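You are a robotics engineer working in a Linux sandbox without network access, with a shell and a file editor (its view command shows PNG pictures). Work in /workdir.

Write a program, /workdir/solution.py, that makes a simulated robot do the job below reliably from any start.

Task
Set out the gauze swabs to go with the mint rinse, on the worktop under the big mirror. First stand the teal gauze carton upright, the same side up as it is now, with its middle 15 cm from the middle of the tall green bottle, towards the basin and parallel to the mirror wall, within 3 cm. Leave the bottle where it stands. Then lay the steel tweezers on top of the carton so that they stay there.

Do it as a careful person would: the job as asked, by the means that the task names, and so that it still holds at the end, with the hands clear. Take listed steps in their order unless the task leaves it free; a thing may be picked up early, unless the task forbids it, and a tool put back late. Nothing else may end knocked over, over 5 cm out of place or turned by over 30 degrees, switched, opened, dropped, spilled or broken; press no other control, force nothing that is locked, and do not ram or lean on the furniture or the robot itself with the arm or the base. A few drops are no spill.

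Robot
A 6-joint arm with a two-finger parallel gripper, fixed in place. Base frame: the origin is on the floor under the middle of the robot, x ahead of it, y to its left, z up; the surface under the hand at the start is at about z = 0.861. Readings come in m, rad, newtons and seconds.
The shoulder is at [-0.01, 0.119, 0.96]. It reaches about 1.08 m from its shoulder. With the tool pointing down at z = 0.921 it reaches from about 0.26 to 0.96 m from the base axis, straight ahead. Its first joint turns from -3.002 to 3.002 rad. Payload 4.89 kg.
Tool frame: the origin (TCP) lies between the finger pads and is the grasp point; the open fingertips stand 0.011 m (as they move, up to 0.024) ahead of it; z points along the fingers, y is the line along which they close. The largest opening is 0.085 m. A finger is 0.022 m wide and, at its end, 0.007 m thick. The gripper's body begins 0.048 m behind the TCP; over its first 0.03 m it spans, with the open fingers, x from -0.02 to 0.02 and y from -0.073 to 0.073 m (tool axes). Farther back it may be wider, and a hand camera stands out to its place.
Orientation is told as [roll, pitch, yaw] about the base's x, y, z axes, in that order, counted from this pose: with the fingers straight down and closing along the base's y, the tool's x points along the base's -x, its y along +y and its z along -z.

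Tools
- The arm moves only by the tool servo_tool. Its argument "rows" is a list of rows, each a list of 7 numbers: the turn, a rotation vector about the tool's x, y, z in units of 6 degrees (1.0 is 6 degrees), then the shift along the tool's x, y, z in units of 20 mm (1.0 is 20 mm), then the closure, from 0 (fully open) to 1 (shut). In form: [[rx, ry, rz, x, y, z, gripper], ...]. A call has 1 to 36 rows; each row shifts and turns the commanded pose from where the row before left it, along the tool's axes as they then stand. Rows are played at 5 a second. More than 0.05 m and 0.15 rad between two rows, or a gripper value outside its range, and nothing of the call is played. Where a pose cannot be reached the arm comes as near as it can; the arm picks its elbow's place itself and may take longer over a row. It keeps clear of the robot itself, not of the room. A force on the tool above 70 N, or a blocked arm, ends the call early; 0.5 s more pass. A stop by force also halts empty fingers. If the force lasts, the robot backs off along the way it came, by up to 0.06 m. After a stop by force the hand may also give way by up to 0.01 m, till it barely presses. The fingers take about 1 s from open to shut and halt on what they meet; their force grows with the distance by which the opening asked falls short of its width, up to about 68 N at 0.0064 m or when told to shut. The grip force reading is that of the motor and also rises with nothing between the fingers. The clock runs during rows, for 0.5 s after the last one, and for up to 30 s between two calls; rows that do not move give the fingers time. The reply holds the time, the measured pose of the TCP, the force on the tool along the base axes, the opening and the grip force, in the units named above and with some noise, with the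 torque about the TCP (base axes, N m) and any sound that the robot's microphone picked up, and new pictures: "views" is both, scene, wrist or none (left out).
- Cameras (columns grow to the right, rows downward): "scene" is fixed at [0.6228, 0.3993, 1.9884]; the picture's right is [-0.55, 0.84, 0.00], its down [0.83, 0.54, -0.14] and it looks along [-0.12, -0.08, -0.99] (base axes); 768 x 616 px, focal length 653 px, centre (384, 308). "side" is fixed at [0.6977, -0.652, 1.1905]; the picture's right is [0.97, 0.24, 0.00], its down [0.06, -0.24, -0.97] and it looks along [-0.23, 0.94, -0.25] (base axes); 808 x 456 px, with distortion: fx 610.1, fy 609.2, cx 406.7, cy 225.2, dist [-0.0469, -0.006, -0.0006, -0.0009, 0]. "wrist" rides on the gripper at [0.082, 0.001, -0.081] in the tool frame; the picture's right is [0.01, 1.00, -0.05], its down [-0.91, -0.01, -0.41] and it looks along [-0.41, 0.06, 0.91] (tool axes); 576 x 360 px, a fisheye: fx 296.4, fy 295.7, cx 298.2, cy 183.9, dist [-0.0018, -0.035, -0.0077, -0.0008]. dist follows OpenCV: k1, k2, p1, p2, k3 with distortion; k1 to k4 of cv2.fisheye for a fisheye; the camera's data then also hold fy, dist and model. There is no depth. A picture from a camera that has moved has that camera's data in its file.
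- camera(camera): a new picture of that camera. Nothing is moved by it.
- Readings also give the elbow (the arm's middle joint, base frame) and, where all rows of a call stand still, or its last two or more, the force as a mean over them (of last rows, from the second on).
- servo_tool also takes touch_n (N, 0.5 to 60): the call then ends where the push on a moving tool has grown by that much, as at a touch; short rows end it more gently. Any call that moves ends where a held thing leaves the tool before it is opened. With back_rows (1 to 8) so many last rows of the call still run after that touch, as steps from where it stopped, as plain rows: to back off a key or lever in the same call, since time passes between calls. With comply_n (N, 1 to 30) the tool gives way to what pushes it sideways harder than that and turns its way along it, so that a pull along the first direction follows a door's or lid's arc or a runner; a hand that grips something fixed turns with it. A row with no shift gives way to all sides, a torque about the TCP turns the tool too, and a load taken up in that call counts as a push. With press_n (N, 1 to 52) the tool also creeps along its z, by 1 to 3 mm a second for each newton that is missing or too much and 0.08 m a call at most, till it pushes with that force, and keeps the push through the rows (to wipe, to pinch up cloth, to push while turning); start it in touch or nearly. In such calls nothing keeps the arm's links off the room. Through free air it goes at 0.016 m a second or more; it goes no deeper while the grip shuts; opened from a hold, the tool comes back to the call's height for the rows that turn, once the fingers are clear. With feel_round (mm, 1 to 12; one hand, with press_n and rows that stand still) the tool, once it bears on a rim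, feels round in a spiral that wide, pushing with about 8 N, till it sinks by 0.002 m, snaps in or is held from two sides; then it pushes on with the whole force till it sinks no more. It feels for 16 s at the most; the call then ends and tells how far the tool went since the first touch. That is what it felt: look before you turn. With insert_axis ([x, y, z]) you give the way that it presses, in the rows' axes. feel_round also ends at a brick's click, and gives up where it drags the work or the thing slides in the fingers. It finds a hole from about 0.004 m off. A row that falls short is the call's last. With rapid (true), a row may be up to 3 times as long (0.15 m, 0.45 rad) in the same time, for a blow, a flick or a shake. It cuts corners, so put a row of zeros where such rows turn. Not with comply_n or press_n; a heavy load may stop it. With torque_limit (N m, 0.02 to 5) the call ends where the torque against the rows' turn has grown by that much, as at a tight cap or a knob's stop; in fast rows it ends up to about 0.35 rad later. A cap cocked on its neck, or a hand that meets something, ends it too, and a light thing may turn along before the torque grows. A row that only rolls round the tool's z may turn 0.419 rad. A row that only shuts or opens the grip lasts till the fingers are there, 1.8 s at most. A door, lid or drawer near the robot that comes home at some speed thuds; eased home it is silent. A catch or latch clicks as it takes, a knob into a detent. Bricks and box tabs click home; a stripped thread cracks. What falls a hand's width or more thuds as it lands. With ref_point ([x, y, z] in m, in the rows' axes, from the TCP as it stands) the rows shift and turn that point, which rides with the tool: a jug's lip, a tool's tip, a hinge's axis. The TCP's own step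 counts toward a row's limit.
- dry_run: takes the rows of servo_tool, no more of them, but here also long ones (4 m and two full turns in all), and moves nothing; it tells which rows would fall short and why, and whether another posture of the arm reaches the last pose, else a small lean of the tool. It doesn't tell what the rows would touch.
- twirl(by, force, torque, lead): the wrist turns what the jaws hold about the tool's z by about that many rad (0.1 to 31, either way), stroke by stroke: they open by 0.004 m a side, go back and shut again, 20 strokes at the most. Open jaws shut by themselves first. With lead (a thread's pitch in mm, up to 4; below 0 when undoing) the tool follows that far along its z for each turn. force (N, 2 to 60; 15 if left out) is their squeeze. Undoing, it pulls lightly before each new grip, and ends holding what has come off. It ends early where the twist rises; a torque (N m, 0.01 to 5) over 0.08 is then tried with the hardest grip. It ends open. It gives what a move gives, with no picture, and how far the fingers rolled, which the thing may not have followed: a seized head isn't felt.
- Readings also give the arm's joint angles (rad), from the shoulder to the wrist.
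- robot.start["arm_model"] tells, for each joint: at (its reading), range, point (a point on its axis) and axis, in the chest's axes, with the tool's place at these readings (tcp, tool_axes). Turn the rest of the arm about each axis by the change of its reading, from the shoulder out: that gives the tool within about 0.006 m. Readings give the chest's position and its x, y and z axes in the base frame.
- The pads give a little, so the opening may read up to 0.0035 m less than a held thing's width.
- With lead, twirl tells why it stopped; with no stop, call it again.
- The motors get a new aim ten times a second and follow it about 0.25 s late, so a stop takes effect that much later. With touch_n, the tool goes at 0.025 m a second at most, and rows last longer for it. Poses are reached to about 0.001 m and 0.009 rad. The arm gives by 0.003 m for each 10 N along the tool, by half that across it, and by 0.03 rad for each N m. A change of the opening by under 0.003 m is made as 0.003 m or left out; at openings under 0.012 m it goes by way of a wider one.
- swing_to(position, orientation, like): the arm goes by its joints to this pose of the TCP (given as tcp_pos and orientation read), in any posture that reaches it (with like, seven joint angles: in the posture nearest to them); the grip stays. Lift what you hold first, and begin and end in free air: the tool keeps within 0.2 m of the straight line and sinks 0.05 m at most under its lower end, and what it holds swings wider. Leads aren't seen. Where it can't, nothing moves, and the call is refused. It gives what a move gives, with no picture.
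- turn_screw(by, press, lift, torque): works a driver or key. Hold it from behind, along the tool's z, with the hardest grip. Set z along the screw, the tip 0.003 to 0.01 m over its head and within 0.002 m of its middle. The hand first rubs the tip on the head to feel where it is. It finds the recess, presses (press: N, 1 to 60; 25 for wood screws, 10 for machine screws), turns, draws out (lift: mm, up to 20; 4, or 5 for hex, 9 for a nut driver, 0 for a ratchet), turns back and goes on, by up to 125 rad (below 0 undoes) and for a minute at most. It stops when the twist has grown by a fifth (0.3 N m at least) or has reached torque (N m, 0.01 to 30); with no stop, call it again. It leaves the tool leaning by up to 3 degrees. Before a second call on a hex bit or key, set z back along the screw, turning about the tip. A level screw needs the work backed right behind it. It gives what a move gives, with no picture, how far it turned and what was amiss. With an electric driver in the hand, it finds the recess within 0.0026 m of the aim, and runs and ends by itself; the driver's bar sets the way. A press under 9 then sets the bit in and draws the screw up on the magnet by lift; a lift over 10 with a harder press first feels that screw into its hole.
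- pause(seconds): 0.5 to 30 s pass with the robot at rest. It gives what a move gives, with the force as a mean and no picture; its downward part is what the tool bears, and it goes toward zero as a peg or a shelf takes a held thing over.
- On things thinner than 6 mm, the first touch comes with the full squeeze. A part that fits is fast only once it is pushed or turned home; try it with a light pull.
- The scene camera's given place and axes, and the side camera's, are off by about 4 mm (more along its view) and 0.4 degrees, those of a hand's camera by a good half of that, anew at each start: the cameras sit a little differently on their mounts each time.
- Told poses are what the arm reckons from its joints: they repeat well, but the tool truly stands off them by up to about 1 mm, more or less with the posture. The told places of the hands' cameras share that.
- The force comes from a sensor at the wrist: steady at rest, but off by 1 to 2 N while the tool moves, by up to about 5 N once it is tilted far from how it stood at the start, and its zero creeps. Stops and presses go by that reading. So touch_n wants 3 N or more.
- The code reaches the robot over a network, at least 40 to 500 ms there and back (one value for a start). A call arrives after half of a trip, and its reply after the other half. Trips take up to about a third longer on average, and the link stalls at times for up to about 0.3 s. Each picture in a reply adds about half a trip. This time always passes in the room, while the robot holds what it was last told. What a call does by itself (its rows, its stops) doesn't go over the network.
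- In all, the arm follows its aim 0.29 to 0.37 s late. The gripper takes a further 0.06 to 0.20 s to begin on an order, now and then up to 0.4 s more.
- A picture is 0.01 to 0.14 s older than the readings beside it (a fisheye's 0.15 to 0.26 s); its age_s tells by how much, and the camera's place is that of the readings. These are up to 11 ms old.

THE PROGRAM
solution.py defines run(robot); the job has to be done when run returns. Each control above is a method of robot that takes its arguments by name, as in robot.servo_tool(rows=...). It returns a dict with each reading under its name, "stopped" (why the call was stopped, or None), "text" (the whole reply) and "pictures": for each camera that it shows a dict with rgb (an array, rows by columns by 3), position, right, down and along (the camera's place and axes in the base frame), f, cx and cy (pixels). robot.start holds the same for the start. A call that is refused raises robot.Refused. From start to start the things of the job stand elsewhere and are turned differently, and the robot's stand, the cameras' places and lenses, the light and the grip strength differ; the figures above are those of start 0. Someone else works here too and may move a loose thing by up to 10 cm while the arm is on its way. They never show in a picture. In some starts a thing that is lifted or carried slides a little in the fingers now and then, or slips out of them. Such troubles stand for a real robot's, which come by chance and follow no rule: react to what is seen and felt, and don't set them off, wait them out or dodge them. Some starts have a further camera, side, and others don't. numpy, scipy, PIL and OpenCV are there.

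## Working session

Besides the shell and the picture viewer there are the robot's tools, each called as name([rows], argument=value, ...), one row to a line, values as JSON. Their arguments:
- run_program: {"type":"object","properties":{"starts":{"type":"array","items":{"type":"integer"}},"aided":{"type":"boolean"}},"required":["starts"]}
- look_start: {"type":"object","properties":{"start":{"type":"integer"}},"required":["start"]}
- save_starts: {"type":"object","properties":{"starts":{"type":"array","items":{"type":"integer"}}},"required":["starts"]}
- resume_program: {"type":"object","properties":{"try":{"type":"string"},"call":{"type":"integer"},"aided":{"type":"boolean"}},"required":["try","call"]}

Start 0 reads:
time: 0.0
tcp_pos: [0.3584, 0.3322, 1.1179]
orientation: [0.0, 0.0, 0.0]
ft_force: [0.0, 0.0, 0.0]
ft_torque: [0.0, 0.0, 0.0]
gripper_width: 0.0853
gripper_force: 0.1
joint angles: [0.534, -0.155, 0.0, 1.777, 1.621, 1.571, 0.534]
elbow: [-0.0002, -0.027, 1.3801]
chest position: [-0.0002, 0.0, 0.96]
chest axes: [[1.0, 0.0, 0.0], [0.0, 1.0, 0.0], [0.0, 0.0, 1.0]]
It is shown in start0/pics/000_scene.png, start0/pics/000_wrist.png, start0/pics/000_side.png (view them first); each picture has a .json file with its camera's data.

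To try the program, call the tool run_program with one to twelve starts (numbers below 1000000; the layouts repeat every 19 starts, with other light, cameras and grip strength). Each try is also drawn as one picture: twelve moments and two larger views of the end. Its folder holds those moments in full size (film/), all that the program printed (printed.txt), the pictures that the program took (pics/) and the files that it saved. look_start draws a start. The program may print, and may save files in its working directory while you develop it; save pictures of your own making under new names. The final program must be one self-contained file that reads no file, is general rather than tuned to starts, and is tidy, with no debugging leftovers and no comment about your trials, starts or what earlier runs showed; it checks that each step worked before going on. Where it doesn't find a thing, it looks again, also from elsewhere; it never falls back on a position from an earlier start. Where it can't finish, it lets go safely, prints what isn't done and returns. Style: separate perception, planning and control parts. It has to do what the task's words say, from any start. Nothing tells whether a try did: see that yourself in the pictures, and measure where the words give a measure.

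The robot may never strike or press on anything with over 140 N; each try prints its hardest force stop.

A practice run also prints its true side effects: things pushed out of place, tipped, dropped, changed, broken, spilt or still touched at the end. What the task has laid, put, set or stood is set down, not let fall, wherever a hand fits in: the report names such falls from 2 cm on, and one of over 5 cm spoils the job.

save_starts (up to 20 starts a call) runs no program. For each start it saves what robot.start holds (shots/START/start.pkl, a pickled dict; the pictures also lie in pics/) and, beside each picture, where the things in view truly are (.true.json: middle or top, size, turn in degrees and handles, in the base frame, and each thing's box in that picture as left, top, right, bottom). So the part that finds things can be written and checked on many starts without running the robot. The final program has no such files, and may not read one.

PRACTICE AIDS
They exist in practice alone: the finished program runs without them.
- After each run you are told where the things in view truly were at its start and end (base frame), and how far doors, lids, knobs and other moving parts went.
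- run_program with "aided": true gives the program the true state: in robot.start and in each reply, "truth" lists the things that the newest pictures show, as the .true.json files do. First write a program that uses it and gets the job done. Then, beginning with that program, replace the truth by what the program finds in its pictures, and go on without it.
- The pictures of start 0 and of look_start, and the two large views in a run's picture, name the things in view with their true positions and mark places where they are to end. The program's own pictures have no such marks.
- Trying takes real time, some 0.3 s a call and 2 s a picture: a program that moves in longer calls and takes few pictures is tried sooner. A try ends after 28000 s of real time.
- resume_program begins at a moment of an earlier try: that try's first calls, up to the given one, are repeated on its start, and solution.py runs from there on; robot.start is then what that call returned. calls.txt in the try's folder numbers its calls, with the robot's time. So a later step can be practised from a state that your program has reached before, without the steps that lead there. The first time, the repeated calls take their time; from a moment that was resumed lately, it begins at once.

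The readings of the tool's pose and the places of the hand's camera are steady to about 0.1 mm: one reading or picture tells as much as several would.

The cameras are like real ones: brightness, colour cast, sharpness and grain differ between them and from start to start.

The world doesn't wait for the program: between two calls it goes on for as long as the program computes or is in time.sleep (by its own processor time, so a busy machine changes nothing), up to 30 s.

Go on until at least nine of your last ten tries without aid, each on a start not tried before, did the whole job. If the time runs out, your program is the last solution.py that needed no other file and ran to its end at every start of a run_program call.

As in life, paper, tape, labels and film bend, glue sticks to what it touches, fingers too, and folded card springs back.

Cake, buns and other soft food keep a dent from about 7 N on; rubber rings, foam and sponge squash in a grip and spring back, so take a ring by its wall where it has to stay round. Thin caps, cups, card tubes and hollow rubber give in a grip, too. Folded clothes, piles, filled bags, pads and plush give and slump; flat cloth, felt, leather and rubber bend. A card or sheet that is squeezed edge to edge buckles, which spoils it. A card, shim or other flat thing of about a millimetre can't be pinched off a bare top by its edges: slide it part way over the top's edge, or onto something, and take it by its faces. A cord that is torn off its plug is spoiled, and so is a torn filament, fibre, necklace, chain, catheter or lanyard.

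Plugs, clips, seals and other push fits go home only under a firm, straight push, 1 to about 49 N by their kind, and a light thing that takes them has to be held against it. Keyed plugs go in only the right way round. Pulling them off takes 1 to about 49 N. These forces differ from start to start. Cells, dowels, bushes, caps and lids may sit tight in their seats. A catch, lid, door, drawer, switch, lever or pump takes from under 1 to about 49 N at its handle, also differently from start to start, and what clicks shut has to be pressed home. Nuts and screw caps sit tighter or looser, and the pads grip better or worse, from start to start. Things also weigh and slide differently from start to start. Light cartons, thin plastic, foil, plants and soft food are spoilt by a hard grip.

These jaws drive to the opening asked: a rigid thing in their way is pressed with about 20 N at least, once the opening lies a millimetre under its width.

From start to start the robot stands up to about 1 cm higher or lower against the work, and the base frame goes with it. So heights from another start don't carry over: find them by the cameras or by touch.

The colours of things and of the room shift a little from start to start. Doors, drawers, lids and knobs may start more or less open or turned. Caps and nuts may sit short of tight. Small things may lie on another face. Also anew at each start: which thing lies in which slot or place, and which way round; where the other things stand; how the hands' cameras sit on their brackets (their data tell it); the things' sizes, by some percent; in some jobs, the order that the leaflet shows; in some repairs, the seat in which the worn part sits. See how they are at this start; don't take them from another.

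```bash
cd /workdir; ls -laR . | head -50; cat start0/pics/*.json; nproc; python3 -c "import cv2, scipy, numpy; print(cv2.__version__, scipy.__version__, numpy.__version__)"; pip list 2>/dev/null | head -80
```

```text
.:
total 16
drwxr-xr-x  4 agent agent 4096 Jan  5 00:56 .
drwxr-xr-x 22 root  root  4096 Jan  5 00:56 ..
drwxr-xr-x  2 agent agent 4096 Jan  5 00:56 pics
drwxr-xr-x  3 agent agent 4096 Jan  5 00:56 start0

./pics:
total 8
drwxr-xr-x 2 agent agent 4096 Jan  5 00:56 .
drwxr-xr-x 4 agent agent 4096 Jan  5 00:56 ..

./start0:
total 12
drwxr-xr-x 3 agent agent 4096 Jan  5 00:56 .
drwxr-xr-x 4 agent agent 4096 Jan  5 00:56 ..
drwxr-xr-x 2 agent agent 4096 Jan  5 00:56 pics

./start0/pics:
total 1324
drwxr-xr-x 2 agent agent   4096 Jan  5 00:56 .
drwxr-xr-x 3 agent agent   4096 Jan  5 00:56 ..
-rw-r--r-- 1 agent agent    196 Jan  1  1970 000_scene.json
-rw-r--r-- 1 agent agent 643659 Jan  1  1970 000_scene.png
-rw-r--r-- 1 agent agent    273 Jan  1  1970 000_side.json
-rw-r--r-- 1 agent agent 460311 Jan  1  1970 000_side.png
-rw-r--r-- 1 agent agent    276 Jan  1  1970 000_wrist.json
-rw-r--r-- 1 agent agent 223656 Jan  1  1970 000_wrist.png
{"position": [0.6228, 0.3993, 1.9884], "right": [-0.5454, 0.8382, 0.0], "down": [0.83, 0.5401, -0.1391], "along": [-0.1165, -0.0758, -0.9903], "f": 652.6, "cx": 384.0, "cy": 308.0, "age_s": 0.083}{"position": [0.6977, -0.652, 1.1905], "right": [0.9706, 0.2407, 0.0], "down": [0.0599, -0.2417, -0.9685], "along": [-0.2331, 0.94, -0.249], "f": 610.1, "cx": 406.7, "cy": 225.2, "fy": 609.2, "dist": [-0.0469, -0.006, -0.0006, -0.0009, 0], "model": "radial", "age_s": 0.08}{"position": [0.2768, 0.3331, 1.1988], "right": [-0.0125, 0.9985, 0.0534], "down": [0.9125, -0.0105, 0.4089], "along": [0.4088, 0.0539, -0.911], "f": 296.4, "cx":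 298.2, "cy": 183.9, "fy": 295.7, "dist": [-0.0018, -0.035, -0.0077, -0.0008], "model": "fisheye", "age_s": 0.224}2
4.12.0 1.16.1 2.3.5
```

View /workdir/start0/pics/000_scene.png

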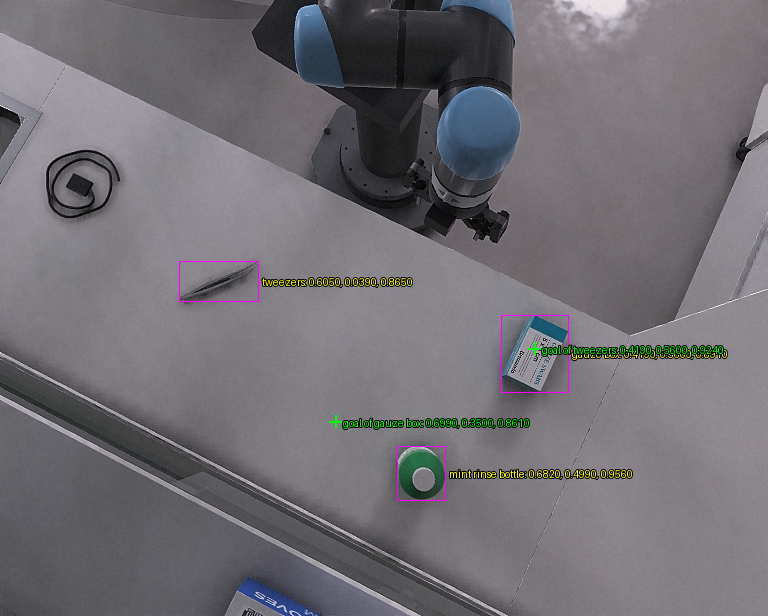

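View /workdir/start0/pics/000_wrist.png

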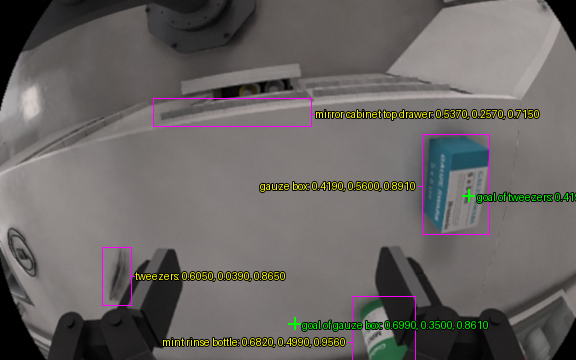

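View /workdir/start0/pics/000_side.png

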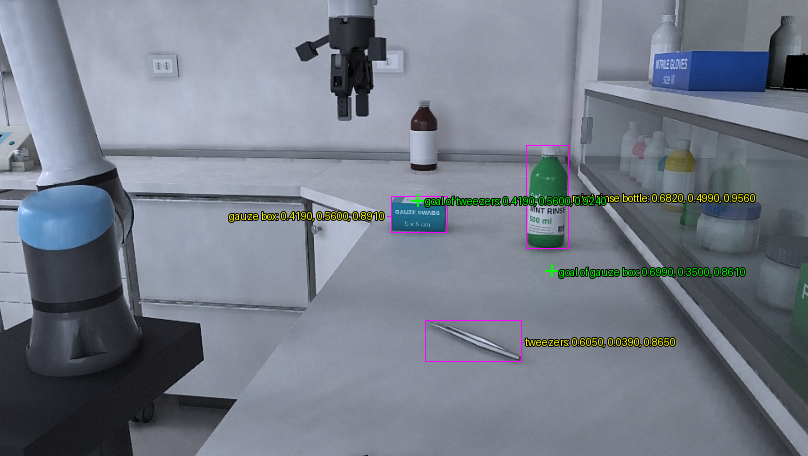

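save_starts(starts=[0,1,2,3,4,5,6,7,8,9,10,11,12,13,14,15,16,17,18,19])

```text
shots/0: start.pkl, pics/000_scene.true.json, pics/000_wrist.true.json, pics/000_side.true.json
shots/1: start.pkl, pics/000_scene.true.json, pics/000_wrist.true.json, pics/000_side.true.json
shots/2: start.pkl, pics/000_scene.true.json, pics/000_wrist.true.json, pics/000_side.true.json
shots/3: start.pkl, pics/000_scene.true.json, pics/000_wrist.true.json, pics/000_side.true.json
shots/4: start.pkl, pics/000_scene.true.json, pics/000_wrist.true.json, pics/000_side.true.json
shots/5: start.pkl, pics/000_scene.true.json, pics/000_wrist.true.json, pics/000_side.true.json
shots/6: start.pkl, pics/000_scene.true.json, pics/000_wrist.true.json, pics/000_side.true.json
shots/7: start.pkl, pics/000_scene.true.json, pics/000_wrist.true.json, pics/000_side.true.json
shots/8: start.pkl, pics/000_scene.true.json, pics/000_wrist.true.json, pics/000_side.true.json
shots/9: start.pkl, pics/000_scene.true.json, pics/000_wrist.true.json, pics/000_side.true.json
shots/10: start.pkl, pics/000_scene.true.json, pics/000_wrist.true.json, pics/000_side.true.json
shots/11: start.pkl, pics/000_scene.true.json, pics/000_wrist.true.json, pics/000_side.true.json
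shots/12: start.pkl, pics/000_scene.true.json, pics/000_wrist.true.json, pics/000_side.true.json
shots/13: start.pkl, pics/000_scene.true.json, pics/000_wrist.true.json, pics/000_side.true.json
shots/14: start.pkl, pics/000_scene.true.json, pics/000_wrist.true.json, pics/000_side.true.json
shots/15: start.pkl, pics/000_scene.true.json, pics/000_wrist.true.json, pics/000_side.true.json
shots/16: start.pkl, pics/000_scene.true.json, pics/000_wrist.true.json, pics/000_side.true.json
shots/17: start.pkl, pics/000_scene.true.json, pics/000_wrist.true.json, pics/000_side.true.json
shots/18: start.pkl, pics/000_scene.true.json, pics/000_wrist.true.json, pics/000_side.true.json
shots/19: start.pkl, pics/000_scene.true.json, pics/000_wrist.true.json, pics/000_side.true.json
```

```bash
cd /workdir; ls shots/0 shots/0/pics; cat shots/0/pics/*.true.json; python3 -c "
import pickle
d=pickle.load(open('shots/0/start.pkl','rb'))
for k,v in d.items():
    if k=='pictures':
        for c,p in v.items(): print(c,{a:(b if a!='rgb' else b.shape) for a,b in p.items()})
    else: print(k,':',v)
"
```

```text
shots/0:
pics
start.pkl

shots/0/pics:
000_scene.json
000_scene.png
000_scene.true.json
000_side.json
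000_side.png
000_side.true.json
000_wrist.json
000_wrist.png
000_wrist.true.json
{"time_s": 0.0, "things": [{"name": "gauze box", "centre": [0.419, 0.56, 0.891], "size": [0.11, 0.06, 0.06], "yaw": 7.0, "tilt": 0, "foot_top_z": [0.861, 0.921], "box": [501, 315, 568, 392]}, {"name": "mirror worktop", "top": [0.582, 0.289, 0.861], "size": [0.38, 0.8], "yaw": 7.0}, {"name": "tweezers", "centre": [0.605, 0.039, 0.865], "size": [0.151, 0.017, 0.008], "yaw": 146.0, "tilt": 0, "foot_top_z": [0.861, 0.869], "box": [179, 261, 258, 301]}, {"name": "mint rinse bottle", "centre": [0.682, 0.499, 0.956], "size": [0.07, 0.07, 0.19], "yaw": 7.0, "tilt": 0, "foot_top_z": [0.861, 1.051], "box": [397, 446, 445, 500]}, {"name": "mirror cabinet top drawer", "centre": [0.537, 0.257, 0.715], "handles": [[0.359, 0.236, 0.808]], "moves": "slides", "axis": [-0.99, -0.12, 0.0], "now": 0.0, "shut_open": [0.0, 0.36]}]}{"time_s": 0.0, "things": [{"name": "gauze box", "centre": [0.419, 0.56, 0.891], "size": [0.11, 0.06, 0.06], "yaw": 7.0, "tilt": 0, "foot_top_z": [0.861, 0.921], "box": [391, 196, 447, 232]}, {"name": "mirror worktop", "top": [0.582, 0.289, 0.861], "size": [0.38, 0.8], "yaw": 7.0}, {"name": "tweezers", "centre": [0.605, 0.039, 0.865], "size": [0.151, 0.017, 0.008], "yaw": 146.0, "tilt": 0, "foot_top_z": [0.861, 0.869], "box": [425, 320, 521, 361]}, {"name": "mint rinse bottle", "centre": [0.682, 0.499, 0.956], "size": [0.07, 0.07, 0.19], "yaw": 7.0, "tilt": 0, "foot_top_z": [0.861, 1.051], "box": [526, 145, 568, 248]}, {"name": "mirror cabinet top drawer", "centre": [0.537, 0.257, 0.715], "handles": [[0.359, 0.236, 0.808]], "moves": "slides", "axis": [-0.99, -0.12, 0.0], "now": 0.0, "shut_open": [0.0, 0.36]}]}{"time_s": 0.0, "things": [{"name": "gauze box", "centre": [0.419, 0.56, 0.891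], "size": [0.11, 0.06, 0.06], "yaw": 7.0, "tilt": 0, "foot_top_z": [0.861, 0.921], "box": [422, 134, 489, 234]}, {"name": "mirror worktop", "top": [0.582, 0.289, 0.861], "size": [0.38, 0.8], "yaw": 7.0}, {"name": "tweezers", "centre": [0.605, 0.039, 0.865], "size": [0.151, 0.017, 0.008], "yaw": 146.0, "tilt": 0, "foot_top_z": [0.861, 0.869], "box": [102, 247, 131, 305]}, {"name": "mint rinse bottle", "centre": [0.682, 0.499, 0.956], "size": [0.07, 0.07, 0.19], "yaw": 7.0, "tilt": 0, "foot_top_z": [0.861, 1.051], "box": [352, 296, 415, 390]}, {"name": "mirror cabinet top drawer", "centre": [0.537, 0.257, 0.715], "handles": [[0.359, 0.236, 0.808]], "moves": "slides", "axis": [-0.99, -0.12, 0.0], "now": 0.0, "shut_open": [0.0, 0.36], "box": [153, 98, 311, 126]}]}stopped : None
text : time: 0.0
tcp_pos: [0.3584, 0.3322, 1.1179]
orientation: [0.0, 0.0, 0.0]
ft_force: [0.0, 0.0, 0.0]
ft_torque: [0.0, 0.0, 0.0]
gripper_width: 0.0853
gripper_force: 0.1
joint angles: [0.534, -0.155, 0.0, 1.777, 1.621, 1.571, 0.534]
elbow: [-0.0002, -0.027, 1.3801]
chest position: [-0.0002, 0.0, 0.96]
chest axes: [[1.0, 0.0, 0.0], [0.0, 1.0, 0.0], [0.0, 0.0, 1.0]]
time : 0.0
tcp_pos : [0.3584, 0.3322, 1.1179]
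orientation : [0.0, 0.0, 0.0]
ft_force : [0.0, 0.0, 0.0]
ft_torque : [0.0, 0.0, 0.0]
gripper_width : 0.0853
gripper_force : 0.1
joint angles : [0.534, -0.155, 0.0, 1.777, 1.621, 1.571, 0.534]
elbow : [-0.0002, -0.027, 1.3801]
chest position : [-0.0002, 0.0, 0.96]
chest axes : [[1.0, 0.0, 0.0], [0.0, 1.0, 0.0], [0.0, 0.0, 1.0]]
scene {'position': array([0.6228, 0.3993, 1.9884]), 'right': array([-0.5454,  0.8382,  0.    ]), 'down': array([ 0.83  ,  0.5401, -0.1391]), 'along': array([-0.1165, -0.0758, -0.9903]), 'f': 652.6, 'cx': 384.0, 'cy': 308.0, 'age_s': 0.083, 'rgb': (616, 768, 3)}
wrist {'position': array([0.2768, 0.3331, 1.1988]), 'right': array([-0.0125,  0.9985,  0.0534]), 'down': array([ 0.9125, -0.0105,  0.4089]), 'along': array([ 0.4088,  0.0539, -0.911 ]), 'f': 296.4, 'cx': 298.2, 'cy': 183.9, 'fy': 295.7, 'dist': array([-0.0018, -0.035 , -0.0077, -0.0008]), 'model': 'fisheye', 'age_s': 0.224, 'rgb': (360, 576, 3)}
side {'position': array([ 0.6977, -0.652 ,  1.1905]), 'right': array([0.9706, 0.2407, 0.    ]), 'down': array([ 0.0599, -0.2417, -0.9685]), 'along': array([-0.2331,  0.94  , -0.249 ]), 'f': 610.1, 'cx': 406.7, 'cy': 225.2, 'fy': 609.2, 'dist': array([-0.0469, -0.006 , -0.0006, -0.0009,  0.    ]), 'model': 'radial', 'age_s': 0.08, 'rgb': (456, 808, 3)}
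arm_model : {'at': [0.5339, -0.15516, 0.0, 1.77657, 1.62159, 1.57062, 0.53355], 'range': [[-2.96706, 2.96706], [-1.65806, 1.95477], [0.0, 0.0], [0.03491, 2.86234], [-1.15192, 4.76475], [-2.96706, 2.96706], [-3.05433, 3.05433]], 'point': [[0.06, 0.0, 0.0], [-0.0102, 0.1188, 0.0], [-0.0102, 0.1188, 0.0], [-0.0001, -0.0274, 0.4199], [0.3369, 0.1719, 0.4001], [0.2723, 0.2812, 0.4001], [0.3584, 0.3321, 0.3001]], 'axis': [[0.0, 0.0, 1.0], [-0.5089, 0.8608, 0.0], [0.0, 0.0, 0.0], [-0.5089, 0.8608, 0.0], [0.5089, -0.8608, 0.0], [-0.8608, -0.5089, -0.0001], [0.0, 0.0002, -1.0]], 'slides': [False, False, False, False, False, False, False], 'tcp': [0.3584, 0.3321, 0.158], 'tool_axes': [[-1.0, -0.0004, 0.0], [-0.0004, 1.0, 0.0002], [0.0, 0.0002, -1.0]]}
```

```bash
cd /workdir; mkdir -p dev; cat > dev/mont.py <<'E'
import cv2, numpy as np, sys
def mont(ims, cols, scale=1.0, labels=None):
    out=[]
    for i,im in enumerate(ims):
        im=cv2.resize(im,None,fx=scale,fy=scale,interpolation=cv2.INTER_AREA if scale<1 else cv2.INTER_CUBIC)
        if labels is not None: cv2.putText(im,str(labels[i]),(5,20),0,0.7,(0,255,255),2)
        out.append(im)
    h=max(o.shape[0] for o in out); w=max(o.shape[1] for o in out)
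    out=[cv2.copyMakeBorder(o,0,h-o.shape[0],0,w-o.shape[1],0) for o in out]
    while len(out)%cols: out.append(np.zeros_like(out[0]))
    return np.vstack([np.hstack(out[i:i+cols]) for i in range(0,len(out),cols)])
E
python3 -c "
import sys; sys.path.insert(0,'dev')
from mont import *
for k,r in enumerate([range(0,6),range(6,12),range(12,18)]):
    cv2.imwrite(f'dev/m_scene{k}.png',mont([cv2.imread(f'shots/{i}/pics/000_scene.png') for i in r],3,0.85,list(r)))
cv2.imwrite('dev/m_side.png',mont([cv2.imread(f'shots/{i}/pics/000_side.png') for i in range(20)],4,0.6,list(range(20))))
cv2.imwrite('dev/m_wrist.png',mont([cv2.imread(f'shots/{i}/pics/000_wrist.png') for i in range(20)],4,0.8,list(range(20))))
"
```

```text
(no output)
```

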